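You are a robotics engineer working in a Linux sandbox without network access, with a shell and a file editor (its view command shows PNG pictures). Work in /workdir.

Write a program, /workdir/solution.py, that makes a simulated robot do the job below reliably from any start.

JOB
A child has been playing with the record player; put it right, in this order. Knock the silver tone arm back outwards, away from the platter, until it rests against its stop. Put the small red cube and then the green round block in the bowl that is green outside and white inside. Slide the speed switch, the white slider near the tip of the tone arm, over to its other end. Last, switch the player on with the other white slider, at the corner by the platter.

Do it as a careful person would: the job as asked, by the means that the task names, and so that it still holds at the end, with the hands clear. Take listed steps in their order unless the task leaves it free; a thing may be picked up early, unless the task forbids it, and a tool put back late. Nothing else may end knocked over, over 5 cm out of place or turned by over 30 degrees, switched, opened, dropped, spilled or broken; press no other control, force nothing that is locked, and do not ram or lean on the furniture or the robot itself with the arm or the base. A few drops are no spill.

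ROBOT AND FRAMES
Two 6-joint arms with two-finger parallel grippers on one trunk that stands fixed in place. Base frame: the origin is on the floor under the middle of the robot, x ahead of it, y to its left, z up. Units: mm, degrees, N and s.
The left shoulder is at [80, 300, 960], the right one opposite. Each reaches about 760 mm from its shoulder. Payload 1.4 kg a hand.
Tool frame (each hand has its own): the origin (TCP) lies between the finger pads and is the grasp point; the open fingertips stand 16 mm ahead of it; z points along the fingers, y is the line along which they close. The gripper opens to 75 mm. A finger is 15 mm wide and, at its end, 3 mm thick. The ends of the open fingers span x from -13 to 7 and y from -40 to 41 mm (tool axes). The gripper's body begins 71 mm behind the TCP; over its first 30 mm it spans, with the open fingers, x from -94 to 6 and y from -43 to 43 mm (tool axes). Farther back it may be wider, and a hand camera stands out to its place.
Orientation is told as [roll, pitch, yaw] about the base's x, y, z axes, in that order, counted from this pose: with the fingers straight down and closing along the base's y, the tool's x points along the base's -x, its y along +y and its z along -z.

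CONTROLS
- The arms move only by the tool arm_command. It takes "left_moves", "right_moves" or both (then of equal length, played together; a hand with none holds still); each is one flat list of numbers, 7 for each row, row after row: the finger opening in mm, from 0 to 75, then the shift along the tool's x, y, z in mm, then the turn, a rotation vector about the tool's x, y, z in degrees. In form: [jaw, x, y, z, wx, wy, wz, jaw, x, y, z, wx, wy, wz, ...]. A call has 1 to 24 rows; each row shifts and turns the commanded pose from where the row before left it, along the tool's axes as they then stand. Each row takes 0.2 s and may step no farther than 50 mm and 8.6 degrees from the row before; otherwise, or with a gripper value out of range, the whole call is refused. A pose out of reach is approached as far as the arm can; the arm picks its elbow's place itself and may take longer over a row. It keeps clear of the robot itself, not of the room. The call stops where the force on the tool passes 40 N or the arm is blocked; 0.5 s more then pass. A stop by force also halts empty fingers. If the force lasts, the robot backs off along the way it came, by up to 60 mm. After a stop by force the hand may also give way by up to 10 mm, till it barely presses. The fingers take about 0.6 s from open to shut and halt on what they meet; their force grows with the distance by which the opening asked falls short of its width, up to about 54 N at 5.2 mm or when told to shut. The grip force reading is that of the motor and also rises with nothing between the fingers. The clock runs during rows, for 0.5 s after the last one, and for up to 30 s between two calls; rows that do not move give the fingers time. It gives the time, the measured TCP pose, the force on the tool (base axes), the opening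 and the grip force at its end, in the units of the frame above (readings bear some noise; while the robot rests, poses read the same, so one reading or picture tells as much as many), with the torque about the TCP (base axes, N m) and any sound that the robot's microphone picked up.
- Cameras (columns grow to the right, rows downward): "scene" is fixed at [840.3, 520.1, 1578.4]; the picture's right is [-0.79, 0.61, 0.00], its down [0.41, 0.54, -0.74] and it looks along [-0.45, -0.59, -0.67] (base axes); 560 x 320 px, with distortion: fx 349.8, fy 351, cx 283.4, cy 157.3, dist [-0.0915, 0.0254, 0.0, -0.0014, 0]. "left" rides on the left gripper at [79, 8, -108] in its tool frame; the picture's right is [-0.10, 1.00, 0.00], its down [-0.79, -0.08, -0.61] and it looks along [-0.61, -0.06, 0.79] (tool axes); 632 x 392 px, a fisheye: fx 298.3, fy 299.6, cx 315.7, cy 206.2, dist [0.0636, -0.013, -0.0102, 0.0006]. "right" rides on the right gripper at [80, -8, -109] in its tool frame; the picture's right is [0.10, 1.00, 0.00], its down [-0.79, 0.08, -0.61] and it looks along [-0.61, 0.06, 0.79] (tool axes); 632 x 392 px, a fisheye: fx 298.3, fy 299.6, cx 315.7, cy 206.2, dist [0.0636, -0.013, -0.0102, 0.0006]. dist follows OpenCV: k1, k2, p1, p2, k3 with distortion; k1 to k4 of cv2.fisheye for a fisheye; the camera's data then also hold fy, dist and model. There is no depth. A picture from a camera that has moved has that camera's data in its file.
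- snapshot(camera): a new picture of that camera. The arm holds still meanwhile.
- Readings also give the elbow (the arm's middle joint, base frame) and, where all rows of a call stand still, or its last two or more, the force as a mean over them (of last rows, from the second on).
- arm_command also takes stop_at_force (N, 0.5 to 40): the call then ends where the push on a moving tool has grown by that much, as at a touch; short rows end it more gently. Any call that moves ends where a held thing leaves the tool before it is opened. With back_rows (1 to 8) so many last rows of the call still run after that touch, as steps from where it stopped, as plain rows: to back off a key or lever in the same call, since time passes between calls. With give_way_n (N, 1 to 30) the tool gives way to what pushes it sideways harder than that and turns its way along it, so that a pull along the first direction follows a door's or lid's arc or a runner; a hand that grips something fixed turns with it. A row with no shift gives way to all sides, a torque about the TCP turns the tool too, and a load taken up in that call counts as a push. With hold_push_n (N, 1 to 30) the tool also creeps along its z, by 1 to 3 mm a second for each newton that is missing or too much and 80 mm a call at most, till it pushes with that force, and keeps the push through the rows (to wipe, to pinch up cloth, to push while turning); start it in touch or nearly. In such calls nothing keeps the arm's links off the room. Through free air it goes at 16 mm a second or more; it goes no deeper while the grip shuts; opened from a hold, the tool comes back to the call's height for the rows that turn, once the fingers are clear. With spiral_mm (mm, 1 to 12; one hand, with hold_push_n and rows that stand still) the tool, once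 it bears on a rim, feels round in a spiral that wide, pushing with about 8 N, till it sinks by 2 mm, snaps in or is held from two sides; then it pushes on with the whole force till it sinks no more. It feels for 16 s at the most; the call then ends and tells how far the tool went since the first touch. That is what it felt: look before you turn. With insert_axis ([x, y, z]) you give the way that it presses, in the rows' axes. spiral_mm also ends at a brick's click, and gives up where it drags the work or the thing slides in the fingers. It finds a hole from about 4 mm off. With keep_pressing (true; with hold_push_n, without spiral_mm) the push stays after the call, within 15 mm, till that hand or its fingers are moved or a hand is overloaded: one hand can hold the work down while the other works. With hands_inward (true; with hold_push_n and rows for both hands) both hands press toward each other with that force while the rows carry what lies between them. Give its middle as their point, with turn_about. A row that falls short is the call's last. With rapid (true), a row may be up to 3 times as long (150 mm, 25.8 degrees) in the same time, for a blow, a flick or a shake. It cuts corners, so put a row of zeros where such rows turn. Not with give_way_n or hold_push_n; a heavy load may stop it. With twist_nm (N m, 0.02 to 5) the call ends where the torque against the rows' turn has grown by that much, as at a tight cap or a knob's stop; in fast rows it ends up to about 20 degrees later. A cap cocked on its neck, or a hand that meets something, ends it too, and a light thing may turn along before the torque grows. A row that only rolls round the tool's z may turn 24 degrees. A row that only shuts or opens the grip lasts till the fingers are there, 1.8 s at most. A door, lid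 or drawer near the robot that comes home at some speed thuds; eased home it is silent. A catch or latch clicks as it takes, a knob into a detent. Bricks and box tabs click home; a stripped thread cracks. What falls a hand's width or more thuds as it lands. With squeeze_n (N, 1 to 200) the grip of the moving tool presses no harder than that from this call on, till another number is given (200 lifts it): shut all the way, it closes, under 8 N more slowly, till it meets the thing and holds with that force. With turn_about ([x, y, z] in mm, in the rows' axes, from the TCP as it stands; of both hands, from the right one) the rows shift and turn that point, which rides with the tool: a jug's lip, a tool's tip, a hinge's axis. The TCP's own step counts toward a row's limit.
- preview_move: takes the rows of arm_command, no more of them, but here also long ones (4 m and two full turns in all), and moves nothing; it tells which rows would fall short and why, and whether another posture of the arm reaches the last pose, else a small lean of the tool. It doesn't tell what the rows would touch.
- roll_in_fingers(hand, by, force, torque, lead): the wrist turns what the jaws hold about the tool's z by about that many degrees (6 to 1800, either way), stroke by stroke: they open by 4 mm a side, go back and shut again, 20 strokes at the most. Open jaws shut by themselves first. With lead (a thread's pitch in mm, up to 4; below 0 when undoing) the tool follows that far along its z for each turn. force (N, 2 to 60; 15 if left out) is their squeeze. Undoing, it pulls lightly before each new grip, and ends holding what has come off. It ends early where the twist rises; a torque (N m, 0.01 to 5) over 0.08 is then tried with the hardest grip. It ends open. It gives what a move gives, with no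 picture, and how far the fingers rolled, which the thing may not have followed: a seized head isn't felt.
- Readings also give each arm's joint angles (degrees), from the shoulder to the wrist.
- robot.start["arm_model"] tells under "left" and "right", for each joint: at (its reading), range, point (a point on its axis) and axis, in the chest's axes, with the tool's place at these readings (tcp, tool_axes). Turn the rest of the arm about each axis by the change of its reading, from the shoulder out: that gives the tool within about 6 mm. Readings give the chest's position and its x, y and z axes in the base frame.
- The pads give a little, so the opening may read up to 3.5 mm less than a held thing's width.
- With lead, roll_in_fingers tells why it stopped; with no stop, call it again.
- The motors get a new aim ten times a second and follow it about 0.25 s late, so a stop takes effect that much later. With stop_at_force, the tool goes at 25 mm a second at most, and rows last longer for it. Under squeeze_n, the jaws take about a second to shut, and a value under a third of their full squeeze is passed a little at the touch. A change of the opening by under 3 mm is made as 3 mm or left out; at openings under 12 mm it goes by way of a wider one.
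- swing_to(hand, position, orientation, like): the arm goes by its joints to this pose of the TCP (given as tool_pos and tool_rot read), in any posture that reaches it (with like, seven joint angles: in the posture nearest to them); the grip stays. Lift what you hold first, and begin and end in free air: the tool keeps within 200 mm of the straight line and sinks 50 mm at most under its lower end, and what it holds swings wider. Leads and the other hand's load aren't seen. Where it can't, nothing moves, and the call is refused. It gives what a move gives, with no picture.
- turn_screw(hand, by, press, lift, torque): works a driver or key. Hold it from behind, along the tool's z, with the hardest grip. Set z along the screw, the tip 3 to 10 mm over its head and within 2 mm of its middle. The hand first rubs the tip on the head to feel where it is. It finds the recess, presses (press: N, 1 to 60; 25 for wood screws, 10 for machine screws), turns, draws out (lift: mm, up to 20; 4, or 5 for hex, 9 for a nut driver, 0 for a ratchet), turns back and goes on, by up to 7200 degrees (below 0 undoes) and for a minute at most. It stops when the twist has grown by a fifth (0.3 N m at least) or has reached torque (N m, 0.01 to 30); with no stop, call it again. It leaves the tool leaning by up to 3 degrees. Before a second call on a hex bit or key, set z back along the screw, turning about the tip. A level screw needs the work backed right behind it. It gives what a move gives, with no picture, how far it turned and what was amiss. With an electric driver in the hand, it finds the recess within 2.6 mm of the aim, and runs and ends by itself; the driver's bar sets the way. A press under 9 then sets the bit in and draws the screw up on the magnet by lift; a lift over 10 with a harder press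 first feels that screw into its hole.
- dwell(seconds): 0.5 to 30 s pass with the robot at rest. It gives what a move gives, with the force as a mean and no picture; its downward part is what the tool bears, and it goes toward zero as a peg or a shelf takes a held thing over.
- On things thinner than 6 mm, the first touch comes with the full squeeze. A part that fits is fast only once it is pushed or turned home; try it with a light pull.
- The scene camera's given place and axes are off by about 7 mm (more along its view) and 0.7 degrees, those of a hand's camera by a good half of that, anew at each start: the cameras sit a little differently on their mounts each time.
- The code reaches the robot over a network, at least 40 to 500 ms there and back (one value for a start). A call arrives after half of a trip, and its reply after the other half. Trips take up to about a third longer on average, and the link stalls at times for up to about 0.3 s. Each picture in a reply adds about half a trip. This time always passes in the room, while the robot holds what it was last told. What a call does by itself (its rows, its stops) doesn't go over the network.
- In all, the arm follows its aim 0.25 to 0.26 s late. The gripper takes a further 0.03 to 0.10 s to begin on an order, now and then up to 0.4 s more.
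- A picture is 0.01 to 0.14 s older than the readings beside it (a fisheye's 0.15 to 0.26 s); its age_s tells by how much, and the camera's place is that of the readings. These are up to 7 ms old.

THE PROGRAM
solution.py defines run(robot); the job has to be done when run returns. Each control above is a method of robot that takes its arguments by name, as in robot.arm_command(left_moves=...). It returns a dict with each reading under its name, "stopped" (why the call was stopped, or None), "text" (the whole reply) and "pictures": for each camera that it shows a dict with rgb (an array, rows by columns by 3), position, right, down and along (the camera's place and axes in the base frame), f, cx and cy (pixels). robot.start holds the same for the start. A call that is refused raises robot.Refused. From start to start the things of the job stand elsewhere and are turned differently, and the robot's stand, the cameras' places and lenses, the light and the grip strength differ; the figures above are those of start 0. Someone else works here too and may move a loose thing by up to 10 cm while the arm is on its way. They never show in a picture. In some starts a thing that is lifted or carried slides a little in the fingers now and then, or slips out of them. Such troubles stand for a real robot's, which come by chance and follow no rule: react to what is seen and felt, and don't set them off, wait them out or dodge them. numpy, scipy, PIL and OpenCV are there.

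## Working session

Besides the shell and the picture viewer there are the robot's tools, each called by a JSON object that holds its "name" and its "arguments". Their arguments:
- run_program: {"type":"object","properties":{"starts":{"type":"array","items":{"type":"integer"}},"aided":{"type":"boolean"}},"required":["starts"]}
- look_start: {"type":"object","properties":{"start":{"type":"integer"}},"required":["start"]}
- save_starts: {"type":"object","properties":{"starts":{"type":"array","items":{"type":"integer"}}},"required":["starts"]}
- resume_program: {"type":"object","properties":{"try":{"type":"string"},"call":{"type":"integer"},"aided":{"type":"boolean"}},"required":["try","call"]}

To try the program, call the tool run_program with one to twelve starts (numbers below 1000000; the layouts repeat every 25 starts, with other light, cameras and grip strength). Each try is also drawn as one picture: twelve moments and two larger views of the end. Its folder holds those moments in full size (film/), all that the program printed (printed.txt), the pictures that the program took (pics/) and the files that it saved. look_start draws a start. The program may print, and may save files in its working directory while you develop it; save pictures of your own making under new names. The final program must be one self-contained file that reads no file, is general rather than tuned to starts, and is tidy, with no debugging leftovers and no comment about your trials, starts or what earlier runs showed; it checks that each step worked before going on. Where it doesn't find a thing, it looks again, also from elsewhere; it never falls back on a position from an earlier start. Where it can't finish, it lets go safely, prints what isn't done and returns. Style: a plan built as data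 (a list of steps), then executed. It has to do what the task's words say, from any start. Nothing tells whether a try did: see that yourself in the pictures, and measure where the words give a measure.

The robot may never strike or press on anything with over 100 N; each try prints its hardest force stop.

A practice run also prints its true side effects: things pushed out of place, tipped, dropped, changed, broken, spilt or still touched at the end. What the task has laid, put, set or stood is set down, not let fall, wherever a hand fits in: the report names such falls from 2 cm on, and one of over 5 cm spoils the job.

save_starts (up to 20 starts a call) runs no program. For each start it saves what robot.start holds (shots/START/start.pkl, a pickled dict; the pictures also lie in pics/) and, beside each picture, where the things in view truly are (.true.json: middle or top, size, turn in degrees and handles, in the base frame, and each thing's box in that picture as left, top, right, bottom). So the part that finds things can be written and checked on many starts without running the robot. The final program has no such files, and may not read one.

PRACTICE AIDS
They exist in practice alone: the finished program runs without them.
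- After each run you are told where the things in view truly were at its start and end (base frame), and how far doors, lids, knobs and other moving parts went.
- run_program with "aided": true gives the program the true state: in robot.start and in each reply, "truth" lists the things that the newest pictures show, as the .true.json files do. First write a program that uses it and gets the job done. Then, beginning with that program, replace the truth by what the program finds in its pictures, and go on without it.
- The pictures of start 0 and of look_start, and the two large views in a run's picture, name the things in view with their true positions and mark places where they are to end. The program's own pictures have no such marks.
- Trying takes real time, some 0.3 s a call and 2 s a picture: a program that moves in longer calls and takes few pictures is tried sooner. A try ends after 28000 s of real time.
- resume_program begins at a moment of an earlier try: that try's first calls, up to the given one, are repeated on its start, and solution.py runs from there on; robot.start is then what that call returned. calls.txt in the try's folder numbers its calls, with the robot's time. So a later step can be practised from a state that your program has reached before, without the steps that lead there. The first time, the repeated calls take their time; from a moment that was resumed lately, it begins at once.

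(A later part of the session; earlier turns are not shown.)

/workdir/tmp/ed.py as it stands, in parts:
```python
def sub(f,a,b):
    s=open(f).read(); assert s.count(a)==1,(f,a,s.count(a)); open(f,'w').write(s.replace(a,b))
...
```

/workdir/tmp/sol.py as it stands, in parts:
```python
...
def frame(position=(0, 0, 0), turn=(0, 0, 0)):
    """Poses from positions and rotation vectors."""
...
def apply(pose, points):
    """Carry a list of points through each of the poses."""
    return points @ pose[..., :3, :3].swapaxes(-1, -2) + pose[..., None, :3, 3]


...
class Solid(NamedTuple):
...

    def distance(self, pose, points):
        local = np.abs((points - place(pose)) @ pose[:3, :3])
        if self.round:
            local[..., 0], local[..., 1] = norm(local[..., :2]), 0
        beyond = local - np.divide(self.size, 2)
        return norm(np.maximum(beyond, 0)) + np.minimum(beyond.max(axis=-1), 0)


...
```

```bash
cd /workdir && cat src/50_job.py; cat build.sh; cat src/96_lying.py
```

```text
# -------------------------------------------------------------------- the job

PLATTER_TURNS = sorted(range(-180, 180, 10), key=abs)
LONGEST_STROKE = 70
VIEWPOINTS = [(0, 0), (0, -30), (0, 30), (130, 0), (-130, 0), (50, 15), (-50, -15)]  # aside, swing
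PUSH_STEP, STRONGEST_PUSH = 3, 30
AMPLE_ROOM = 20


class Job:
    """The hands, what they know of the scene, and the things that they can do."""

    def __init__(self, robot):
        self.robot = robot
        self.hands = [Hand(robot, side) for side in ARM_BASES]
        self.scene = Scene()
        self.player = None  # its pose in the base frame, as the scene camera has it
        self.fresh = set()  # the things seen since a hand last touched anything
        self.knob_goals = {POWER: POWER.ends[1]}
        self.shoves = Counter()
        self.skids = 0  # strokes that have failed to turn the platter

    # Looking

    def scene_view(self):
        return View(self.robot.snapshot(camera="scene")["pictures"]["scene"])

    def get_bearings(self):
        """Find the player, and where each hand that can reach it truly is."""
        view = View(self.robot.start["pictures"]["scene"])
        self.player = rough = find_player(view)
        if rough is None:
            for hand in self.hands:
                hand.swing_home()
            view = self.scene_view()
            self.player = rough = find_player(view)
        for hand in self.hands:
            rough = find_player(hand.picture()) if rough is None else rough
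        if rough is None:
            raise Trouble("the record player is not in sight")
        if self.player is not None:
            view.pose = inv(self.player) @ view.pose
            self.observe(view)
        work = np.array([self.scene.whereabouts(thing) for thing in (SPEED, POWER, BOWL)])
        for hand in self.hands:
            hand.set_player(rough)
        self.hands = [hand for hand in self.hands if hand.distance_to(work).min() < 700]
        for hand in self.hands:
            hand.swing_home()
        for hand in self.hands:
            self.look(hand)
            for swing in (0, -30, 30):
                if not hand.located:
                    self.overlook(hand, np.zeros(3), swing)
            if not hand.located:
                raise Trouble(f"the {hand.side} camera does not make out the player")

    def observe(self, view):
        """Bring the scene up to date with a view, and return the things seen in it."""
        scene, seen = self.scene, set()
        if (bowl := find_bowl(view)) is not None:
            for block in scene.in_bowl:
                scene.blocks[block] = frame(bowl - scene.bowl) @ scene.blocks[block]
            scene.bowl = bowl
            seen.add(BOWL)
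        for block in {CUBE, ROUND_BLOCK} - {hand.held for hand in self.hands}:
            if (found := find_block(view, block, scene)) is not None:
                scene.blocks[block], inside = found
                scene.in_bowl = scene.in_bowl | {block} if inside else scene.in_bowl - {block}
                seen.add(block)
        if (angle := find_tone_arm(view)) is not None:
            scene.arm_angle = angle
            seen.add(TONE_ARM)
        for slider in (SPEED, POWER):
            if (y := find_knob(view, slider)) is not None:
                scene.knobs[slider] = y
                self.knob_goals.setdefault(slider, max(slider.ends, key=lambda end: abs(end - y)))
                seen.add(slider)
        return seen

    def look(self, hand):
        seen = self.observe(hand.look())
        self.fresh |= seen
        return seen

    def overlook(self, hand, spot, swing):
        """Look at a spot from as steeply above as the arm can reach."""
        heading = hand.heading_to(spot) + swing
        back = (215 - spot[2]) * np.tan(np.radians(TILTS + 13))
        cameras = (*spot[:2], 215) - np.outer(back, compass(heading))
        poses = pointing(cameras, heading, TILTS) @ frame(-place(hand.mount))
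        self.travel(hand, poses[np.minimum(hand.solve(poses)[1], 5).argmax()], WIDE_OPEN)
        self.look(hand)

    def find(self, thing):
        """Make sure that a thing has just been seen, looking from one place after another."""
        for (aside, swing), rank in product(VIEWPOINTS, range(2)):
            spot = self.scene.whereabouts(thing) + aside * Y
            hands = [hand for hand in self.hands if hand.held] or sorted(
                self.hands, key=lambda hand: hand.distance_to(spot) + 150 * hand.parked)
            if thing not in self.fresh and rank < len(hands):
                self.overlook(hands[rank], spot, swing)
            if thing in self.fresh:
                return
            if rank == 0 and self.player is not None:
                view = self.scene_view()
                view.pose = inv(self.player) @ view.pose
                self.observe(view)
        raise Missing(f"the {getattr(thing, 'name', thing)} is not in sight")

    # Moving about

    def travel(self, hand, goal, opening):
        """Take a hand to a pose by the lowest way that clears everything."""
        for other in self.hands:
            if other is not hand and hand.parked:
                self.park(other)
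        if not hand.held:
            hand.opening = opening
        start, routes = hand.pose, []
        for rise in range(0, 161, 20):
            level = min(start[2, 3], goal[2, 3]) + rise
            route = [raised(end, max(level - end[2, 3], 0)) for end in (start, goal)] + [goal]
            poses = hand.true_pose(forward_kinematics(hand.solve(glide([start, *route], 8))[0]))
            room = np.min([self.scene.room(poses, width, load=hand.load)
                           for width in (hand.width, hand.opening)], axis=0)
            squeeze = np.maximum(AMPLE_ROOM - room[1:], 0)**2 @ norm(np.diff(place(poses), axis=0))
            routes.append((squeeze + rise, route))
        hand.move(*min(routes, key=lambda entry: entry[0])[1], stride=18 if hand.held else 28)

    def park(self, hand):
        if not hand.parked:
            self.travel(hand, hand.true_pose(hand.home), WIDE_OPEN)
            hand.parked = True

    def best_way(self, planner, hands, turns):
        """The cheapest option of any hand, and the turn of the platter that it needs first."""
        best, best_turn = Option(), 0
        for turn in turns:
            toll = 3 + abs(turn) / 60 if turn else 0
            if toll + 3 < best.cost:
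                option = cheapest(planner(hand, self.scene.turned(turn)) for hand in hands)
                if option.cost + toll < best.cost:
                    best, best_turn = option._replace(cost=option.cost + toll), turn
        return best, best_turn

    def line_up(self, planner, subject=None, hands=None, turns=(0,)):
        """Hover over a piece of work and look, until the plan for it holds from there."""
        looker = None
        for _ in range(14):
            option, turn = self.best_way(planner, hands or self.hands, turns)
            if option.hand is None:
                raise Trouble("no hand can get there")
            hover = raised(option.pose, option.rise)
            if turn:
                self.turn_platter(turn / np.ceil(abs(turn) / LONGEST_STROKE))
                looker = None
            elif looker is option.hand and looker.is_near(hover, 16, 11):
                self.fresh.clear()
                return option
            else:
                looker = option.hand
                self.travel(looker, raised(hover, 40 * looker.parked), option.opening)
                if subject not in self.look(looker) | {None}:
                    before = self.scene.whereabouts(subject)
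                    self.fresh.discard(subject)
                    self.find(subject)
                    stayed = norm(self.scene.whereabouts(subject) - before) < 6
                    looker, subject = None, None if stayed else subject
        raise Trouble("the hand could not be lined up with its work")

    # Working

    def turn_platter(self, turn):
        """Drag the platter round with a fingertip, to bring a block within reach."""
        for turn in (turn, turn / 2, turn / 4):
            planner = partial(plan_platter_stroke, turn, self.skids)
            if self.best_way(planner, self.hands, (0,))[0].cost < LAST_RESORT:
                break
        option = self.line_up(planner)
        hand, force = option.hand, min(3 + 2 * self.skids, 11)
        hand.settle(raised(option.pose, 5))
        hand.move(option.pose, bear=force)
        hand.move(*option.path, stride=7, bear=force)
        hand.relax()
        hand.move(raised(hand.pose, HOVER))
        self.scene = self.scene.turned(turn)
        due = {block: bearing(self.scene.whereabouts(block)) for block in self.scene.on_platter()}
        self.look(hand)
        for block, angle in due.items():
            self.find(block)
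            lag = (angle - bearing(self.scene.whereabouts(block)) + 180) % 360 - 180
            self.skids += (lag / turn > 0.5) / len(due)

    def shove(self, thing, option, direction):
        """Push a thing along the option's path, harder and harder until the hand gets there.

        A last push seats it against its stop; each new try adds another such push.
        """
        hand, end = option.hand, option.path[-1]
        self.shoves[thing] += 1
        seatings = self.shoves[thing]
        near = 6 + 0.08 * norm(place(end - option.pose))
        hand.settle(option.pose)
        hand.move(*option.path, stride=5)
        for _ in range(STRONGEST_PUSH // PUSH_STEP):
            seatings -= direction @ place(end - hand.pose) < near
            hand.push_harder(end, direction, PUSH_STEP)
            if not seatings:
                break
        hand.relax()
        clear = frame(-5 * direction) @ hand.pose
        hand.move(clear, raised(clear, HOVER))

    def rest_tone_arm(self, tone_arm):
        self.shove(tone_arm, self.line_up(plan_tone_arm_push, turns=PLATTER_TURNS[::3]), -Y)

    def tone_arm_rests(self, _):
        return self.scene.arm_angle < 1.6

    def slide(self, slider):
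        end = self.knob_goals[slider]
        option = self.line_up(partial(plan_slide, slider, end))
        self.shove(slider, option, slider.toward(end) * Y)

    def is_slid(self, slider):
        end = self.knob_goals[slider]
        return (end - self.scene.knobs[slider]) * slider.toward(end) < 1.6

    def pick_up(self, block, hands):
        """Grasp and lift a block with that one of the hands which is best placed for it."""
        planner = partial(plan_grasp, block, onward_costs(self.hands, self.scene))
        option = self.line_up(planner, block, hands, PLATTER_TURNS)
        hand, pose = option.hand, self.scene.blocks[block]
        hand.opening = option.opening
        hand.settle(option.pose, 35)
        hand.set_jaws(0)
        if min(abs(hand.width + 1 - size) for size in block.solid.size) > 5:
            hand.set_jaws(option.opening)
            hand.move(raised(hand.pose, HOVER))
            raise Trouble(f"the fingers did not get a good hold of the {block.name}")
        skew = (bearing(hand.pose[:3, 1]) - bearing(pose[:3, 1]) + 45) % 90 - 45
        hand.grip = inv(hand.pose) @ about(Z, skew, place(pose)) @ frame(-place(pose)) @ pose
        hand.grip[1, 3] = 0  # the closing fingers have squared and centred it
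        hand.held = block
        del self.scene.blocks[block]
        hand.move(raised(hand.pose, 30))
        return hand

    def set_down(self, option):
        """Lower the held block until it is borne, let go and draw back."""
        hand = option.hand
        hand.settle(frame(10 * Z) @ option.pose, 0.6 * option.rise)
        for depth in (4, 7, 10, 13, 16):
            goal = frame(-depth * Z) @ option.pose
            hand.move(goal, stride=4)
            if hand.pose[2, 3] - goal[2, 3] > 3:
                break
        hand.relax()
        if hand.pose[2, 3] - option.pose[2, 3] > 18:
            hand.move(raised(option.pose, option.rise))
            raise Trouble(f"something is in the way of the {hand.held.name}")
        self.scene.blocks[hand.held], hand.held = hand.pose @ hand.grip, None
        hand.set_jaws(min(option.opening, WIDE_OPEN))
        hand.move(raised(hand.pose, option.rise))

    def put_in_bowl(self, block):
        """Take a block to the bowl, by way of the deck if it takes both hands to reach."""
        if self.scene.bowl is None:
            self.find(BOWL)
        taker = min(self.hands, key=lambda hand: hand.distance_to(self.scene.bowl))
        plan_relay = partial(plan_deck_drop, taker)
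        for hands in (self.hands, [taker]):
            hand = next((hand for hand in hands if hand.held), None) or self.pick_up(block, hands)
            detour = plan_relay(hand, self.scene).cost + (60 if taker is hand else 20)
            if plan_bowl_drop(hand, self.scene).cost < detour:
                self.set_down(self.line_up(plan_bowl_drop, BOWL, [hand]))
                return
            self.set_down(self.line_up(plan_relay, hands=[hand]))

    def is_in_bowl(self, block):
        return block in self.scene.in_bowl

    # Getting out of trouble

    def recover(self):
        """Note what has left the fingers, and take a stopped arm up and home."""
        for hand in self.hands:
            if hand.has_lost_hold:
                self.scene.lost[hand.held], hand.held = place(hand.pose) * (1, 1, 0), None
            if not hand.in_step and hand.located:
                hand.move(raised(hand.pose, max(130 - hand.pose[2, 3], 10)))
                hand.swing_home()

    def withdraw(self):
        """Set down whatever is still held, and take the hands out of the way."""
        for hand in self.hands:
            if hand.held:
                self.set_down(self.line_up(partial(plan_deck_drop, hand), hands=[hand]))
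            if hand.located:
                self.park(hand)

    def persist(self, action, tries):
        """Repeat an action until it returns without trouble and without False."""
        for _ in range(tries):
            try:
                self.recover()
                if action() is not False:
                    return True
            except (Trouble, self.robot.Refused) as trouble:
                print(f"Trouble: {trouble}.")
                self.fresh.clear()
                if isinstance(trouble, Missing):
                    break
        return False

    def advance(self, step):
        """Look whether a step holds; if it does not, work on it and return False."""
        if not any(hand.held == step.thing for hand in self.hands):
            self.find(step.thing)
            if step.holds(self, step.thing):
                return True
        step.work(self, step.thing)
        return False


class Step(NamedTuple):
    text: str
    thing: object
    work: Callable
    holds: Callable
    tries: int


PLAN = [
    Step("knock the tone arm back to its stop", TONE_ARM, Job.rest_tone_arm, Job.tone_arm_rests, 5),
    Step("put the red cube in the bowl", CUBE, Job.put_in_bowl, Job.is_in_bowl, 9),
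    Step("put the green round block in the bowl", ROUND_BLOCK, Job.put_in_bowl, Job.is_in_bowl, 9),
    Step("slide the speed switch to its other end", SPEED, Job.slide, Job.is_slid, 5),
    Step("switch the player on", POWER, Job.slide, Job.is_slid, 5),
]


def execute(job, plan):
    """Do the steps in order, going back to any that has come undone. Returns those left."""
    for index, step in enumerate(plan):
        undone = [earlier for earlier in plan[:index] if not earlier.holds(job, earlier.thing)]
        for count, current in enumerate(undone + [step]):
            if not job.persist(partial(job.advance, current), current.tries):
                return undone[count:] + plan[index:]
            print(f"Done: {current.text}.")
    return []


def run(robot):
    job = Job(robot)
    left = execute(job, PLAN) if job.persist(job.get_bearings, 2) else PLAN
    job.persist(job.withdraw, 3)
    for step in left:
        print(f"Not done: {step.text}.")
cd /workdir; cat src/[1-5]0_*.py > tmp/sol.py; cp tmp/sol.py solution.py; [ "$1" = final ] || cat src/90_debug.py $@ >> solution.py

_done = set()
def _tip(j, h, b, block, hands):
    if block is ROUND_BLOCK and not _done:
        _done.add(1); T = h.pose; f = unit(np.cross(T[:3, 1], Z)); s = np.sign(T[:3, 1] @ place(T))
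        h.move(frame(place(T) - 28 * Z, 42 * s * f) @ frame(-place(T)) @ T); h.held = None; j.scene.lost[block] = place(T) * (1, 1, 0)
        h.set_jaws(70); h.move(h.pose @ frame(-50 * Z)); raise Trouble('injected')
_wrap(Job, 'pick_up', _tip)
```

```bash
cd /workdir && cat src/20_vision.py
```

```text
# ------------------------------------------------------- pictures and fitting

def white_balanced(image):
    """Take out the colour cast. Among wood, the coolest of the dull colours are the greys."""
    colours = cv2.blur(image, (5, 5))[::3, ::3].reshape(-1, 3) + 0.1
    lit = (whiteness(colours) > 20) & (brightness(colours) < 245)
    dull = whiteness(colours) > 0.55 * brightness(colours)
    coolest = colours[np.argsort(-colours[:, 2] / colours[:, 0] * (lit & dull))]
    greys = coolest[lit.sum() // 25:lit.sum() // 5 + 1]
    return image / np.median(greys / greys.mean(axis=1, keepdims=True), axis=0)


class View:
    """A picture with its lens, the pose of its camera and its unobstructed part."""

    def __init__(self, picture):
        self.image = cv2.GaussianBlur(white_balanced(np.float32(picture["rgb"])), (0, 0), 0.6)
        self.focal = np.array([picture["f"], picture["fy"]])
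        self.centre = np.array([picture["cx"], picture["cy"]])
        self.distortion = np.array(picture["dist"], float)
        self.fisheye = picture["model"] == "fisheye"
        axes = np.transpose([picture["right"], picture["down"], picture["along"]])
        self.pose = frame(picture["position"], turn_of(axes))
        rows, columns = np.indices(self.image.shape[:2])
        self.free = norm((np.dstack([columns, rows]) - self.centre) / self.focal) < 1.1

    def pixels(self, points):
        """Where points, given in the camera's frame, show in the picture."""
        if self.fisheye:
            angle = np.arctan2(norm(points[..., :2]), points[..., 2])
            gain = np.polyval([*self.distortion[::-1], 1], np.minimum(angle, 1.3)**2)
            return unit(points[..., :2]) * (angle * gain)[..., None] * self.focal + self.centre
        k1, k2, p1, p2, k3 = self.distortion
        flat = np.clip(points[..., :2] / np.maximum(points[..., 2:], 1), -1.2, 1.2)
        square = dot(flat, flat)[..., None]
        gain = np.polyval([k3, k2, k1, 1], square) + 2 * (flat @ (p2, p1))[..., None]
        return (flat * gain + square * (p2, p1)) * self.focal + self.centre

    def project(self, points):
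        return self.pixels((points - place(self.pose)) @ self.pose[:3, :3])

    def ray(self, pixel):
        """The direction in which a pixel looks."""
        ray = Z.copy()
        for _ in range(25):
            ray[:2] += (pixel - self.pixels(ray)) / self.focal
        return self.pose[:3, :3] @ unit(ray)

    def hit(self, ray, height):
        return place(self.pose) + ray * (height - self.pose[2, 3]) / ray[2]

    def cover(self, points):
        """The part of the picture that a convex body covers."""
        mask = np.zeros(self.free.shape, np.uint8)
        hull = cv2.convexHull(np.round(16 * self.project(points)).astype(np.int32))
        return cv2.fillConvexPoly(mask, hull, 1, shift=4) > 0


def sample(layer, pixels):
    """A layer's values at a table of pixels; zero outside the picture."""
    return cv2.remap(np.asarray(layer, np.float32), pixels.astype(np.float32), None,
                     cv2.INTER_LINEAR)


def grown(mask, margin):
    return cv2.dilate(mask.astype(np.uint8), np.ones((2 * margin + 1,) * 2, np.uint8)) > 0


class Outline(NamedTuple):
    """An edge to look for: that of a convex body, or a line through the corners."""
    corners: np.ndarray
    divides: Callable  # tests the colours just inside and just outside
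    contrast: float
    weight: float = 1
    widest_search: int = 99
    convex: bool = True

    def trace(self, view, to_camera):
        """Points along the edge, with their outward normals in the picture."""
        line = self.corners
        if self.convex:
            sight = line - place(inv(to_camera))
            axis = -Z if sight[:, 2].max() < -5 else unit(sight.mean(axis=0))
            flat = sight / (sight @ axis)[:, None] @ np.linalg.svd(axis[None])[2][1:].T
            hull = cv2.convexHull(flat.astype(np.float32), returnPoints=False)[:, 0]
            line = line[np.r_[hull, hull[0]]]
        marks = np.r_[0, np.cumsum(norm(np.diff(line, axis=0)))]

        def along(lengths):
            points = np.stack([np.interp(lengths, marks, axis) for axis in line.T], axis=-1)
            return points, view.pixels(apply(to_camera, points))

        fine = np.linspace(0, marks[-1], 500)
        shown = along(fine)[1]
        run = np.r_[0, np.cumsum(norm(np.diff(shown, axis=0)))]
        count = int(np.clip(run[-1] / 5, 24, 500))
        even = np.interp((np.arange(count) + 0.5) * run[-1] / count, run, fine)
        tangents = unit(along(even + 0.3)[1] - along(even - 0.3)[1])
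        winding = np.sign(cv2.contourArea(shown.astype(np.float32), oriented=True))
        return along(even)[0], winding * tangents[:, ::-1] * (1, -1)

    def match(self, view, to_camera, search):
        """The points in view, their normals, their edge pixels and if these were found."""
        points, normals = self.trace(view, to_camera)
        expected = view.pixels(apply(to_camera, points))
        steps = np.arange(-search - 3, search + 4)
        scans = expected[:, None] + steps[:, None] * normals[:, None]
        colours, free = sample(view.image, scans), sample(view.free, scans) > 0.99
        inside, outside = colours[:, :-4], colours[:, 4:]
        slope = dot(colours[:, 3:-1] - colours[:, 1:-3], unit(outside - inside))
        fitting = self.divides(inside, outside) & free[:, :-4] & free[:, 4:]
        before, at, after, steps = slope[:, :-2], slope[:, 1:-1], slope[:, 2:], steps[3:-3]
        peaks = fitting[:, 1:-1] & (at >= before) & (at >= after) & (at > self.contrast)
        best = np.argmax(peaks * at * (1 - 0.5 * (steps / search)**2), axis=1)
        before, at, after, found = (a[np.arange(len(best)), best]
                                    for a in (before, at, after, peaks))
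        offsets = steps[best] + 0.5 * (before - after) / np.minimum(before - 2 * at + after, -1e-3)
        edges = expected + np.where(found, offsets, 0)[:, None] * normals
        shown = free[:, search + 3] | found
        return points[shown], normals[shown], edges[shown], self.weight * found[shown]


class Fit(NamedTuple):
    values: np.ndarray
    doubt: np.ndarray  # covariance of the values
    count: int  # edge points that agree with the picture
    share: float  # their share of the edge points in view


def spread(*deviations):
    return np.diag(np.square(deviations, dtype=float))


def fit_edges(view, outlines, to_camera, guess, doubt, searches, begin=None):
    """Find the values for which to_camera(values) lays the outlines on the picture's edges.

    The guess and its doubt are the prior; the search narrows through the given widths.
    """
    values = np.array(guess if begin is None else begin, float)
    nudges = np.vstack([np.zeros(len(values)), 0.01 * np.eye(len(values))])
    prior = inv(doubt)
    for search in searches:
        matches = [outline.match(view, to_camera(values), search)
                   for outline in outlines if search <= outline.widest_search]
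        points, normals, edges, trust = map(np.concatenate, zip(*matches))
        for _ in range(5):
            misses = dot(view.pixels(apply(to_camera(values + nudges), points)) - edges, normals)
            slopes = (misses[1:] - misses[0]) / 0.01
            weighted = slopes * trust / (1 + (misses[0] / max(0.6, search / 5))**2)
            certainty = weighted @ slopes.T + prior
            values -= np.linalg.solve(certainty, weighted @ misses[0] + prior @ (values - guess))
    count = int(np.sum((trust > 0) & (np.abs(misses[0]) < 1)))
    return Fit(values, inv(certainty), count, count / max(len(points), 1))


def fit_pose(view, outlines, pose, deviations, searches):
    """Refine a thing's pose, given the doubt in its position and in its turn."""
    def moved(values):
        return frame(place(pose) + values[..., :3], values[..., 3:]) @ frame(-place(pose)) @ pose

    fit = fit_edges(view, outlines, lambda values: inv(view.pose) @ moved(values),
                    np.zeros(6), spread(*deviations), searches)
    return moved(fit.values), fit


def deck_edge(inside, outside):
    duller = np.ptp(inside, axis=-1) < 0.3 * np.ptp(outside, axis=-1) + 6
    return duller & is_wood(outside) & (outside[..., 0] > 1.4 * inside[..., 0] + 10)


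def mat_edge(inside, outside):
    return is_grey(outside) & (brightness(inside) < np.minimum(brightness(outside), 70))


def pale_edge(inside, outside):
    return is_grey(inside) & is_grey(outside) & (brightness(inside) > brightness(outside))


def cap_edge(inside, outside):
    return is_yellow(inside) & (brightness(outside) < 0.5 * brightness(inside))


def finger_edge(inside, outside):
    return is_grey(inside) & (outside[..., 0] > 1.5 * inside[..., 0] + 10)


def rim_edge(inside, outside):
    return is_white(inside) & (whiteness(outside) < 0.7 * whiteness(inside))


def block_outline(block):
    def block_edge(inside, outside):
        vivid = np.ptp(outside, axis=-1) > 0.4 * np.ptp(inside, axis=-1)
        return block.has_colour(inside) & ~(block.has_colour(outside) & vivid)

    return Outline(block.solid.corners, block_edge, 20)


PLAYER_OUTLINES = [
    Outline(np.array([(158, 160, -3.8), (-160, 160, -4.3), (-160, -240, -4.3), (158, -240, -3.8)]),
            deck_edge, 22, convex=False),
    Outline(rings((18.5, 14.6), (18.5, 19.2), (10.3, 26)), cap_edge, 35),
    Outline(rings((119.5, 9.6), (119.5, MAT), count=90), mat_edge, 20, 0.4, 8),
    Outline(rings((PLATTER_RADIUS, 0.6), (PLATTER_RADIUS, 12.1), count=90), pale_edge, 14, 0.4, 8),
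]


# ------------------------------------------------------------ finding things

def player_candidates(view):
    """Poses (base frame) that show a dark deck in a wooden frame, with a yellow cap on it."""
    cell = 8
    plan = np.dstack(np.meshgrid(np.arange(-200, 1300, cell), np.arange(-1100, 1100, cell), 0))
    patch = np.dstack(np.meshgrid(*[np.arange(-38, 39) * cell] * 2, 0))
    dark = is_grey(view.image) & (brightness(view.image) < 125)
    wood = is_wood(view.image) * np.minimum(np.ptp(view.image, axis=-1) / 80, 1)
    stencils = {}
    for yaw in range(-90, 91, 5):
        local = patch @ about(Z, yaw)[:3, :2] - place(CASE_POSE)[:2]
        beyond = np.max(np.abs(local) - (160, 200), axis=-1)
        stencils[yaw] = [np.float32(part / part.sum())
                         for part in (beyond < 0, (beyond > 0) & (beyond < 14))]
    found = []
    for height in range(660, 1100, 40):
        pixels = view.project(plan + height * Z)
        layers = [sample(layer, pixels) for layer in (dark, wood - 0.5 * dark)]
        cap = sample(is_yellow(view.image), view.project(plan + (height + 20) * Z))
        likely = 0.5 * grown(cv2.blur(cap, (3, 3)) > 0.6, 2) - (norm(plan[..., :2]) > 1000)
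        for yaw, parts in stencils.items():
            faces_robot = unit(plan) @ compass(yaw) > 0.65
            score = faces_robot * (likely + sum(map(cv2.filter2D, layers, (-1, -1), parts)))
            middle = plan.reshape(-1, 3)[score.argmax()] + height * Z
            found.append((score.max(), about(Z, yaw, middle)))
    return [pose for _, pose in sorted(found, key=lambda entry: -entry[0])[:12]]


def find_player(view):
    """The player's pose in the base frame, or None."""
    fits = [fit_pose(view, PLAYER_OUTLINES, pose, (60, 60, 60, 0.3, 0.3, 6), (20, 12, 8, 4, 3))
            for pose in player_candidates(view)]
    pose, fit = max(fits, key=lambda entry: entry[1].count)
    return pose if fit.count > 50 and fit.share > 0.3 else None


def find_tone_arm(view):
    """The angle at which a thin bright line runs out from the pivot, or None."""
    _, aside, height = place(view.pose) - ARM_PIVOT - TUBE_HEIGHT * Z
    if height < max(70, abs(aside) / 1.5):
        return None
    angles = np.arange(-5, 52, 0.2)
    arm = tone_arm_frame(angles)
    tube = apply(arm, np.linspace((50, 0, TUBE_HEIGHT), (180, 0, TUBE_HEIGHT), 27))
    across = unit(np.cross(tube - place(view.pose), arm[:, None, :3, 0]))
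    layer = whiteness(view.image) * view.free
    lines = [sample(layer, view.project(tube + offset * across))
             for offset in (-6.5, -3, -1, 1, 3, 6.5)]
    ridge = np.mean(lines[1:-1], axis=0) - np.maximum(lines[0], lines[-1])
    score = np.sqrt(np.maximum(ridge, 0)).mean(axis=1)
    if np.mean(ridge[score.argmax()] > 12) < 0.6:
        return None
    return np.average(angles, weights=np.maximum(score - 0.9 * score.max(), 0))


def find_knob(view, slider):
    """The y of a slider's white knob, or None."""
    slot = knob_place(np.linspace(min(slider.ends) - 2, max(slider.ends) + 2, 21))
    shown = view.project(slot[:, None] + 0.7 * KNOB.corners)
    middle = slot[sample(whiteness(view.image), shown).mean(axis=1).argmax()]
    if sample(view.free, shown).mean() < 0.4 or norm(middle - place(view.pose)) > 330:
        return None
    pose, fit = fit_pose(view, [Outline(KNOB.corners, pale_edge, 40)], frame(middle),
                         (0.5, 4, 0.5, 0.1, 0.1, 0.1), (5, 3, 2))
    return pose[1, 3] if fit.count >= 9 and fit.share > 0.5 else None


def find_bowl(view):
    """The middle of the rim of a bowl that is white inside and green outside, or None."""
    spots = np.stack(grid(np.arange(-300, 301, 10), np.arange(-700, 601, 10), BOWL_RIM), axis=-1)
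    spots = spots[CASE.distance(CASE_POSE, spots) > 50]

    def share(layer, points):
        pixels = view.project(spots[:, None] + points)
        shown = sample(view.free, pixels).mean(axis=1)
        return sample(layer & view.free, pixels).mean(axis=1) / np.maximum(shown, 0.5)

    white = is_white(view.image)
    score = (share(white, rings((25, 0), (50, 0), (66, 0), count=12))
             - share(white, rings((84, 0), count=24)))
    score += 0.2 * (share(is_green(view.image), rings((75, -10), (70, -28), count=24)) > 0)
    spot = spots[score.argmax()]
    if score.max() < 0.7 or unit(place(view.pose) - spot)[2] < 0.25:
        return None
    pose, fit = fit_pose(view, [Outline(rings((BOWL_RADIUS, 0), count=60), rim_edge, 30)],
                         frame(spot), (20, 20, 4, 0.7, 0.7, 0.1), (16, 8, 4, 3))
    return place(pose) if fit.count >= 15 and fit.share > 0.35 else None


def colour_patches(mask):
    """The largest connected patches of a mask, each with its middle pixel."""
    _, labels, stats, middles = cv2.connectedComponentsWithStats(mask.astype(np.uint8))
    areas = stats[1:, cv2.CC_STAT_AREA]
    return [(labels == index + 1, middles[index + 1])
            for index in np.argsort(-areas)[:4] if areas[index] >= 30]


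def find_block(view, block, scene):
    """A block's pose and whether it is in the bowl, or None.

    Each patch of its colour is tried as the block standing or lying on each surface.
    """
    bowl, last_seen, coloured = scene.bowl, scene.whereabouts(block), block.has_colour(view.image)
    others = is_red(view.image) | is_green(view.image) | is_yellow(view.image)
    known, mouth = view.free & (coloured | ~grown(others & ~coloured, 1)), False
    if bowl is not None:
        mouth = view.cover(bowl + rings((BOWL_RADIUS - 4, 0)))
        known &= mouth | ~view.cover(bowl + rings((80, 0), (72, -35), (45, -68)))

    def overlap(patch, pose):
        shape = view.cover(apply(pose, block.solid.corners))
        return np.sum(shape & patch) / max(np.sum(shape & known | patch), 0.8 * shape.sum())

    def plausible(middle, floor, inside):
        if inside:
            return norm((middle - bowl)[:2]) < 55
        sight = np.linspace(place(view.pose), (*middle[:2], floor + 8), 80)
        return (surface_under(middle)[1] == floor and Scene().distance(middle) > 11
                and Scene().distance(sight).min() > 0)

    stances = [about(Z, np.arange(0, 90, 15))]
    if block.solid.round:
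        stances = [frame()[None], about(Z, np.arange(0, 180, 20)) @ about(Y, 90)]
    outline, found = block_outline(block), []
    for (patch, pixel), turns in product(colour_patches(coloured & known), stances):
        ray = view.ray(pixel)
        half = apply(turns[0], block.solid.corners)[:, 2].max()
        floors = [(MAT, False), (DECK, False), (TABLE, False)]
        if np.sum(patch & mouth) > 0.7 * patch.sum():
            floors[-1] = (bowl[2] - BOWL_DEPTH + 3, True)
        for floor, inside in floors if ray[2] < -0.18 else ():
            spots = view.hit(ray, floor + half), (*last_seen[:2], floor + half)
            pose = max(np.vstack([frame(spot) @ turns for spot in spots]),
                       key=partial(overlap, patch))
            if overlap(patch, pose) < 0.35:
                continue
            sway = (4, 15, 15) if inside else (0.7, 0.3, 0.3)
            pose, fit = fit_pose(view, [outline], pose, (20, 20, *sway, 20), (8, 5, 3, 2))
            stayed = norm((place(pose) - last_seen) / (18, 18, 9)) < 1
            hemmed_in = np.mean(~known[grown(patch, 3) & ~patch])
            score = (overlap(patch, pose) + 0.5 * fit.share + 0.15 * pose[2, 2]
                     + (0.1 if stayed else -0.7 * hemmed_in))
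            enough = 0.65 if inside and norm(last_seen - bowl) < 130 else 1.15
            if score > enough and plausible(place(pose), floor, inside):
                found.append((score + 0.3 * stayed, pose, inside))
    return max(found, key=lambda entry: entry[0])[1:] if found else None
```

```bash
cd /workdir && cat src/30_hand.py src/90_debug.py src/95_slip.py; cat tmp/ed.py tmp/sm.py
```

```text
# ------------------------------------------------------------------ one hand

# What lies between an arm's readings and the truth: the place of its base in the
# player's frame, an offset for each joint, and a shift of the tool.
FIRST_DOUBT = spread(20, 20, 20, 1.5, 1, 0.01, 3, 3, 3, 3, 3, 3)
DRIFT_PER_METRE = spread(3, 3, 3, 0.3, 0.5, 0.001, 1.5, 1.5, 1.5, 1, 1, 1)
MOUNT_DOUBT = spread(3, 3, 3, 0.3, 0.3, 0.3)


class Hand:
    """One arm with its camera. It takes and gives true poses in the player's frame."""

    def __init__(self, robot, side):
        self.robot, self.side = robot, side
        self.base = frame(ARM_BASES[side])
        self._read(robot.start)
        heading = self.joints[0]
        self.home = pointing(380 * compass(heading) + 90 * Z, heading, 42)
        self.aim = self.reading  # the commanded pose, counted from the arm's base
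        self.trim = np.zeros(3)  # learnt shift that makes the readings meet the aim
        self.opening = WIDE_OPEN
        self.parked = self.in_step = self.located = False
        self.errors, self.doubt = np.zeros(12), FIRST_DOUBT
        self.held = self.grip = None  # a block, and its pose in the tool's frame
        self.mount = inv(self.base @ self.reading) @ View(robot.start["pictures"][side]).pose

    def _read(self, reply):
        turn = Rotation.from_euler("xyz", reply[self.side + "_tool_rot"], degrees=True)
        tool = frame(reply[self.side + "_tool_pos"], np.degrees(turn.as_rotvec()))
        self.reading = inv(self.base) @ tool @ about(Y, 180)
        self.joints = inverse_kinematics(self.reading)[0]
        self.width = reply[self.side + "_grip_width"]

    def set_player(self, player):
        """Start the error model from the player's rough pose in the base frame."""
        level = about(Z, bearing(player[:3, 0]), place(player))
        self.errors = np.r_[place(inv(level) @ self.base), -bearing(player[:3, 0]), np.zeros(8)]
        self.doubt, self.located = FIRST_DOUBT, False

    def true_pose(self, reading, errors=None):
        errors = self.errors if errors is None else errors
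        joints = inverse_kinematics(reading)[0]
        return (frame(errors[..., :3]) @ forward_kinematics(joints + errors[..., 3:9])
                @ inv(forward_kinematics(joints)) @ reading @ frame(errors[..., 9:]))

    @property
    def pose(self):
        return self.true_pose(self.reading)

    def solve(self, poses):
        """The joint readings that go with true poses, and the reach to spare."""
        joints, spare = inverse_kinematics(frame(-self.errors[:3]) @ poses @ frame(-self.errors[9:]))
        return joints - self.errors[3:9], spare

    def heading_to(self, points):
        return bearing(points - self.errors[:3])

    def distance_to(self, points):
        return norm((points - self.errors[:3])[..., :2])

    def is_near(self, poses, shift, turn):
        step = inv(self.pose) @ poses
        return (norm(place(step)) < shift) & (norm(turn_of(step)) < turn)

    @property
    def load(self):
        """The corners of the held block, in the tool's frame."""
        return [apply(self.grip, self.held.solid.corners)] if self.held else []

    @property
    def has_lost_hold(self):
        return self.held is not None and self.width < 15

    def picture(self):
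        return View(self.robot.snapshot(camera=self.side)["pictures"][self.side])

    def calibrate_mount(self, view):
        """Find how the camera sits on the hand, from the outlines of the open fingers."""
        outlines = [Outline(edge, finger_edge, 30, convex=False)
                    for edge in both_fingers(FINGER_EDGE, self.width)]

        def to_camera(values):
            return frame(values[..., :3], values[..., 3:]) @ inv(self.mount)

        fit = fit_edges(view, outlines, to_camera, np.zeros(6), MOUNT_DOUBT, (20, 14, 8, 4, 3))
        if fit.share > 0.4:
            self.mount = inv(to_camera(fit.values))

    def locate(self, view):
        """Learn from the player in a view where the hand truly is; search widely if need be."""
        def to_camera(errors):
            return inv(self.true_pose(self.reading, errors) @ self.mount)

        fit_player = partial(fit_edges, view, PLAYER_OUTLINES, to_camera, self.errors)
        fit = fit_player(self.doubt, (20, 12, 8, 4, 3))
        for lean in product((0, -6, 6), repeat=2):
            if not self.located or fit.share < (0.4 if any(lean) else 0.6):
                wide = fit_player(self.doubt + 4 * DRIFT_PER_METRE, (40, 30, 20, 14, 8, 6, 4, 3),
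                                  begin=self.errors + np.r_[np.zeros(6), lean, np.zeros(4)])
                fit = wide if wide.count > 1.05 * fit.count else fit
        if fit.share > 0.3 and fit.count * fit.share > 20:
            self.errors, self.doubt, self.located = fit.values, fit.doubt, True

    def look(self):
        """Take a picture, with the hand itself masked and the camera's true pose."""
        view = self.picture()
        if not self.located:
            self.calibrate_mount(view)
        palm = box_corners((100, 110, 50), (-44, 0, -85))
        view.pose = self.mount
        for part in (*finger_points(self.width), palm):
            view.free &= ~grown(view.cover(part), 2)
        if (self.pose @ self.mount)[2, 3] > 40:
            self.locate(view)
        view.pose = self.pose @ self.mount
        if self.held:
            self.check_grip(view)
        return view

    def check_grip(self, view):
        """Note how the held block has slid in the fingers, and mask it in the view."""
        pose, fit = fit_pose(view, [block_outline(self.held)], self.pose @ self.grip,
                             (1, 1, 8, 1, 1, 0.3), (40, 25, 12, 6, 3))
        if fit.share > 0.5:
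            self.grip = inv(self.pose) @ pose
        view.free &= ~grown(view.cover(apply(self.pose, *self.load)), 3)

    def _send(self, aims, pause=2):
        """Command the aims one after the other, then stand still for some rows."""
        rows = []
        for aim in aims:
            step = inv(self.aim) @ aim
            parts = int(max(norm(place(step)) / 48, norm(turn_of(step)) / 8)) + 1
            for part in range(parts):
                shift = place(step) @ frame(turn=turn_of(step) * part / parts)[:3, :3]
                rows.append([self.opening, *shift / parts, *turn_of(step) / parts])
            self.doubt = self.doubt + DRIFT_PER_METRE * (norm(place(step)) + 2) / 1000
            self.aim = aim
        rows += [[self.opening, 0, 0, 0, 0, 0, 0]] * pause
        for first in range(0, len(rows), 24):
            moves = np.ravel(rows[first:first + 24]).astype(float).tolist()
            reply = self.robot.arm_command(**{self.side + "_moves": moves})
            self._read(reply)
            if reply["stopped"] or "out of reach" in reply["text"]:
                self.aim, self.in_step = self.reading, False
                raise Trouble(f"the {self.side} arm stopped: {reply['stopped'] or 'out of reach'}")
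        if self.has_lost_hold:
            raise Trouble(f"the {self.held.name} has slipped out of the fingers")

    @staticmethod
    def _give(joints, force):
        """How far the soft joints must be led ahead to exert a force (arm's axes)."""
        nudged = place(forward_kinematics(joints[..., None, :] + 0.01 * np.eye(7, 6, -1)))
        levers = (nudged[..., 1:, :] - nudged[..., :1, :]) / np.radians(0.01) / 1000
        return np.degrees(levers @ force / STIFFNESS)

    def move(self, *waypoints, stride=10, bear=0):
        """Go along the waypoints, leading the joints' friction and bearing down by some N."""
        self.parked = False
        joints = self.solve(glide([self.pose, *waypoints], stride))[0]
        lead, aims = np.zeros(6), []
        for before, after in zip(joints, joints[1:]):
            lead = np.clip(lead + 4 * (after - before), -FRICTION_LAG, FRICTION_LAG)
            aims.append(after + lead + self._give(after, -bear * Z))
        self._send(self._within_reach(frame(self.trim) @ forward_kinematics(np.array(aims))))

    @staticmethod
    def _within_reach(aims):
        return forward_kinematics(inverse_kinematics(aims)[0])

    def settle(self, goal, rise=30):
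        """Come down to a goal, and do so again while the readings miss it."""
        for _ in range(3):
            self.move(raised(goal, rise), goal, stride=6)
            miss = place(forward_kinematics(self.solve(goal)[0])) - place(self.reading)
            self.trim = np.clip(self.trim + np.clip(0.5 * miss, -3, 3), -8, 8)
            if np.abs(miss).max() < 3:
                break

    def push_harder(self, track, direction, force):
        """Add some N to a push, while holding the tool on its line through a pose."""
        level = frame(direction * (direction @ (place(self.pose) - place(track)))) @ track
        joints = self.solve(level)[0]
        push = force * direction @ about(Z, self.errors[3])[:3, :3]
        wanted = forward_kinematics(joints + self._give(joints, push))
        aim = frame(place(self.aim) + place(wanted) - place(self.reading),
                    turn_of(wanted @ inv(self.reading) @ self.aim))
        self._send(self._within_reach(glide([self.aim, aim], 8)[1:]))

    def relax(self):
        """Stop pressing on whatever the hand touches."""
        self._send(self._within_reach(glide([self.aim, frame(self.trim) @ self.reading], 20)[1:]))

    def set_jaws(self, opening):
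        self.opening = opening
        self._send([], pause=3)

    def swing_home(self):
        """Go to the rest pose by an absolute command, which also makes the aim known."""
        tool = self.base @ self.home @ about(Y, 180)
        angles = Rotation.from_matrix(tool[:3, :3]).as_euler("xyz", degrees=True)
        self._read(self.robot.swing_to(hand=self.side, position=place(tool).tolist(),
                                       orientation=angles.tolist()))
        self.aim, self.parked, self.in_step = self.home, True, True




# ---- development wrapper
import pickle, time, traceback
_LOG, _TXT = [], []
_run = run
def _f(x): return str(np.round(np.asarray(x, float), 1).tolist()).replace(' ', '')
def _p(T): return _f(place(T)) + 'h%.0f t%.0f' % (bearing(np.cross(T[:3, 1], Z)), tilt_of(T))
def _say(*a): _TXT.append('%d|%.0f ' % (_Rb.n, _Rb.clock) + ' '.join(map(str, a)))
def _fault(r, k, kw): return None
class _Rb:
    n = 0; clock = 0; pics = 0
    def __init__(s, r):
        s.r = r; s.start = r.start; s.Refused = r.Refused
        if len(r.start.get('pictures', ())) < 3:
            s.start = dict(r.arm_command(left_moves=[75., 0, 0, 0, 0, 0, 0] * 4, right_moves=[75., 0, 0, 0, 0, 0, 0] * 4))
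            s.start['pictures'] = {c: r.snapshot(camera=c)['pictures'][c] for c in ('scene', 'left', 'right')}
    def __getattr__(s, k):
        def call(**kw):
            r = _fault(s.r, k, kw) or getattr(s.r, k)(**kw); _Rb.n += 1; _Rb.clock = r.get('clock', _Rb.clock)
            if k == 'snapshot': _Rb.snap = r; _Rb.pics += 1
            else: _Rb.last = r
            if r['stopped'] or 'out of reach' in r['text']: _say('STOP', r['stopped'], r['text'][:150].replace('\n', ' '))
            return r
        return call
def _wrap(cls, name, after=None, before=None):
    f = getattr(cls, name)
    def g(s, *a, **k):
        b = before(s, *a, **k) if before else None
        r = f(s, *a, **k)
        if after: after(s, r, b, *a, **k)
        return r
    setattr(cls, name, g)
_fe = fit_edges
def fit_edges(v, o, *a, **k):
    r = _fe(v, o, *a, **k)
    if o is PLAYER_OUTLINES and r.count >= getattr(v, 'fit', r).count: v.fit = r
    return r
def _F(h): return 'F' + _f(_Rb.last[h.side + '_wrist_force']) + ' w%.1f' % h.width
def _looked(h, v, b):
    ft = getattr(v, 'fit', Fit(0, 0, 0, 0))
    _say(' look#%d' % len(_LOG), h.side[0], _p(h.pose), 'd', _f(place(h.pose) - place(b[0])), '%.1f' % norm(turn_of(inv(b[0]) @ h.pose)), ft.count, '%.2f' % ft.share)
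    _LOG.append(dict(n=_Rb.n, side=h.side, pic=_Rb.snap['pictures'][h.side], truth=_Rb.snap.get('truth'), free=np.packbits(v.free), pose=v.pose, reading=h.reading, width=h.width, mount=h.mount, before=b, tool=h.pose, held=h.held and h.held.name, grip=h.grip))
    v.entry = _LOG[-1]
_wrap(Hand, 'look', _looked, lambda h: (h.pose, h.errors, h.doubt))
_wrap(Hand, 'move', lambda h, r, b, *w, **k: _say('  move', h.side[0], _p(w[-1]), 'miss', _f(place(h.pose) - place(w[-1])), _F(h)))
_wrap(Hand, 'push_harder', lambda h, r, b, t, d, f: _say('  push', 'miss', _f(place(h.pose) - place(t)), _f(turn_of(h.pose @ inv(t))), _F(h)))
_wrap(Hand, 'check_grip', lambda h, r, b, v: _say('  grip', _f(place(h.pose @ h.grip) - place(h.pose @ b)), 'level', level_tilt(h.grip)), lambda h, v: h.grip)
_wrap(Hand, 'relax', lambda h, r, b: _say('  relax', _p(h.pose), _F(h)))
_wrap(Hand, 'set_jaws', lambda h, r, b, o: _say('  jaws %.0f' % o, _p(h.pose), _F(h)))
def _obs(j, seen, b, v):
    s = j.scene; o = []
    for t in seen:
        if t == BOWL: o.append('bowl' + _f(s.bowl))
        elif t == TONE_ARM: o.append('arm%.1f' % s.arm_angle)
        elif t in s.knobs: o.append(t.name[:5] + '%.1f' % s.knobs[t])
        else: o.append(t.name[:3] + _f(place(s.blocks[t])) + 'y%.0f up%.2f' % (bearing(s.blocks[t][:3, 1]) % 90, s.blocks[t][2, 2]) + ' IN' * (t in s.in_bowl))
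    _say('   sees' if v.fisheye else '   SCENE sees', *sorted(o))
    if hasattr(v, 'entry'): v.entry['scene'] = (s.arm_angle, s.bowl, {k.name: p for k, p in s.blocks.items()}, [k.name for k in s.in_bowl], {k.name: y for k, y in s.knobs.items()})
_wrap(Job, 'observe', _obs)
_wrap(Job, 'best_way', lambda j, r, b, p, *a: _say('plan', getattr(p, 'func', p).__name__, 'cost %.1f' % r[0].cost, 'turn', r[1], r[0].hand and (r[0].hand.side[0] + _p(r[0].pose)), '%.1fs' % (time.process_time() - b)), lambda *a: time.process_time())
_MOV = []
_wrap(Hand, '_send', lambda h, r, b, aims, **k: _MOV.append((_Rb.n, h.side, b, np.array(aims), h.reading, h.trim, _Rb.last[h.side + '_wrist_force'])), lambda h, *a, **k: (h.aim, h.reading))
def print(*a, _print=print):
    _say('>>>', *a)
    if not str(a[0]).startswith('Done'): _print(_Rb.n, *a)
def run(robot):
    try: _run(_Rb(robot))
    except Exception: print(traceback.format_exc()[-1500:])
    print('pics', _Rb.pics, 'cpu %.0f' % time.process_time())
    open('log.txt', 'w').write('\n'.join(_TXT) + '\n'); pickle.dump(_LOG, open('log.pkl', 'wb')); pickle.dump(_MOV, open('mov.pkl', 'wb'))

_J = []; _done = set(); _rng = []
_wrap(Job, '__init__', lambda j, r, b, rb: (_J.append(j), _rng.append(np.random.default_rng(int(rb.start['pictures']['scene']['rgb'].astype(int).sum())))))
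def _fault(r, k, kw):
    if k != 'arm_command': return
    (key, m), = kw.items(); h = [h for h in _J[0].hands if h.side == key[:-6]][0]; m = np.reshape(m, (-1, 7))
    if not h.held or h.held in _done or len(m) < 12 or _rng[0].random() > 0.5: return
    n = _rng[0].integers(4, len(m)); _done.add(h.held)
    r.arm_command(**{key: m[:n].ravel().tolist()})
    rep = r.arm_command(**{key: [40., 0, 0, 0, 0, 0, 0] * 4 + [0.] * 7 * 4})
    rep['stopped'] = 'injected slip'; return rep
def sub(f,a,b):
    s=open(f).read(); assert s.count(a)==1,(f,a,s.count(a)); open(f,'w').write(s.replace(a,b))
M='src/10_model.py';V='src/20_vision.py';H='src/30_hand.py';P='src/40_plan.py';J='src/50_job.py';D='src/90_debug.py'
import sys,re,numpy as np
num=lambda s:np.array(eval(s))
for r in sys.argv[1:]:
    L=open(r+'/log.txt').read().split('\n');o=[];last={};rep=0;pm=None;W=[];push=[];low=[]
    for i,l in enumerate(L):
        n=l.split('|')[0]
        if m:=re.search(r' move . (\S+ \S+) miss (\S+)',l):
            rep+=m[1]==pm;pm=m[1]
        if m:=re.search(r'grip (\S+) level',l):
            if np.abs(num(m[1])).max()>2.5:o.append(n+'grip'+m[1])
        if m:=re.search(r'look#(\d+) .* d (\S+) (\S+) (\d+) (\S+)',l):
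            if int(m[1])>1 and np.abs(num(m[2])).max()>9:o.append('#'+m[1]+'d'+m[2])
            if float(m[5])<.45 or int(m[4])<30:low.append('#%s:%s/%s'%(m[1],m[4],m[5]))
        if ' sees ' in l and 'SCENE' not in l:
            for k,p in re.findall(r'(bowl|red|gre)(\[.*?\])',l):
                p=num(p)
                if k in last and np.linalg.norm(p-last[k])>14 and (k=='bowl' or last[k][2]>0):o.append('%s %s%s>%s'%(n,k,last[k].astype(int),p.astype(int)))
                last[k]=p
        if m:=re.search(r'jaws 0 (\[.*?\]).* w(\S+)',l):W.append(m[2]);last.pop('red',0);last.pop('gre',0)
        if 'platter_stroke' in l or 'relax' in l:last.pop('red',0);last.pop('gre',0)
        if ' push ' in l:
            if ' push ' in L[i-1]:push[-1]+=1
            else:push.append(1)
        if 'Trouble' in l or 'STOP' in l or 'Not done' in l or (' SCENE' in l and int(n)>2):o.append(l[:110])
    print(r[5:],'rep',rep,'w',' '.join(W),'push',push,*low,'|','; '.join(o))
```

```bash
cd /workdir && cat > tmp/e.py <<'EOF'
import sys; sys.path.insert(0,'tmp')
from ed import *
sub(M,'''    def distance(self, pose, points):
        local = np.abs(''','''    @property
    def skin(self):
        """The corners, repeated at several levels from bottom to top."""
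        return np.vstack([self.corners * (1, 1, level) for level in (1, 0.6, 0.2)])

    def distance(self, pose, points):
        local = np.abs(''')
sub(H,'''        """The corners of the held block, in the tool's frame."""
        return [apply(self.grip, self.held.solid.corners)] if self.held else []''','''        """Points on the held block, in the tool's frame."""
        return [apply(self.grip, self.held.solid.skin)] if self.held else []''')
EOF
python3 tmp/e.py; sh build.sh src/96_lying.py; grep -n "plan_bowl_drop\|plan_grasp" runs/021_start105/log.txt | tail -22
```

```text
21:15|38 plan plan_grasp cost 1.6 turn 0 l[35.5,0.3,35.7]h-24 t32 0.1s
25:17|42 plan plan_grasp cost 0.6 turn 0 l[36.3,0.1,35.9]h-25 t32 0.0s
29:20|50 plan plan_bowl_drop cost 17.3 turn 0 l[-110.1,-364.2,-45.5]h-35 t32 0.1s
34:23|61 plan plan_bowl_drop cost 16.2 turn 0 l[-109.2,-361.7,-43.7]h-35 t32 0.1s
47:33|87 plan plan_grasp cost 1.5 turn 0 l[-8.0,89.0,60.8]h-1 t32 0.1s
51:35|89 plan plan_grasp cost 0.0 turn 0 l[-8.0,89.0,60.6]h-1 t32 0.1s
62:43|110 plan plan_grasp cost 3.6 turn 0 l[-31.2,92.7,35.9]h-17 t32 0.0s
66:45|113 plan plan_grasp cost 2.1 turn 0 l[-31.1,93.2,36.0]h-16 t32 0.0s
70:48|122 plan plan_bowl_drop cost 11.0 turn 0 l[-118.2,-358.0,-46.9]h-51 t31 0.1s
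75:51|134 plan plan_bowl_drop cost 18.2 turn 0 l[-112.5,-365.9,-43.9]h-36 t32 0.2s
80:53|137 plan plan_bowl_drop cost 15.7 turn 0 l[-110.9,-364.7,-41.1]h-36 t32 0.2s
88:61|165 plan plan_bowl_drop cost 15.7 turn 0 l[-110.9,-364.7,-41.1]h-36 t32 0.2s
93:63|168 plan plan_bowl_drop cost 26.4 turn 0 l[-97.6,-322.5,-6.1]h-35 t32 0.2s
102:67|175 plan plan_bowl_drop cost 26.3 turn 0 l[-98.8,-323.5,-6.9]h-36 t32 0.2s
107:69|179 plan plan_bowl_drop cost 13.3 turn 0 l[-122.0,-344.9,-41.3]h-50 t32 0.2s
112:71|182 plan plan_bowl_drop cost 26.1 turn 0 l[-150.4,-366.6,-5.8]h-66 t32 0.2s
117:73|185 plan plan_bowl_drop cost 24.7 turn 0 l[-150.8,-366.2,-5.0]h-66 t32 0.2s
```

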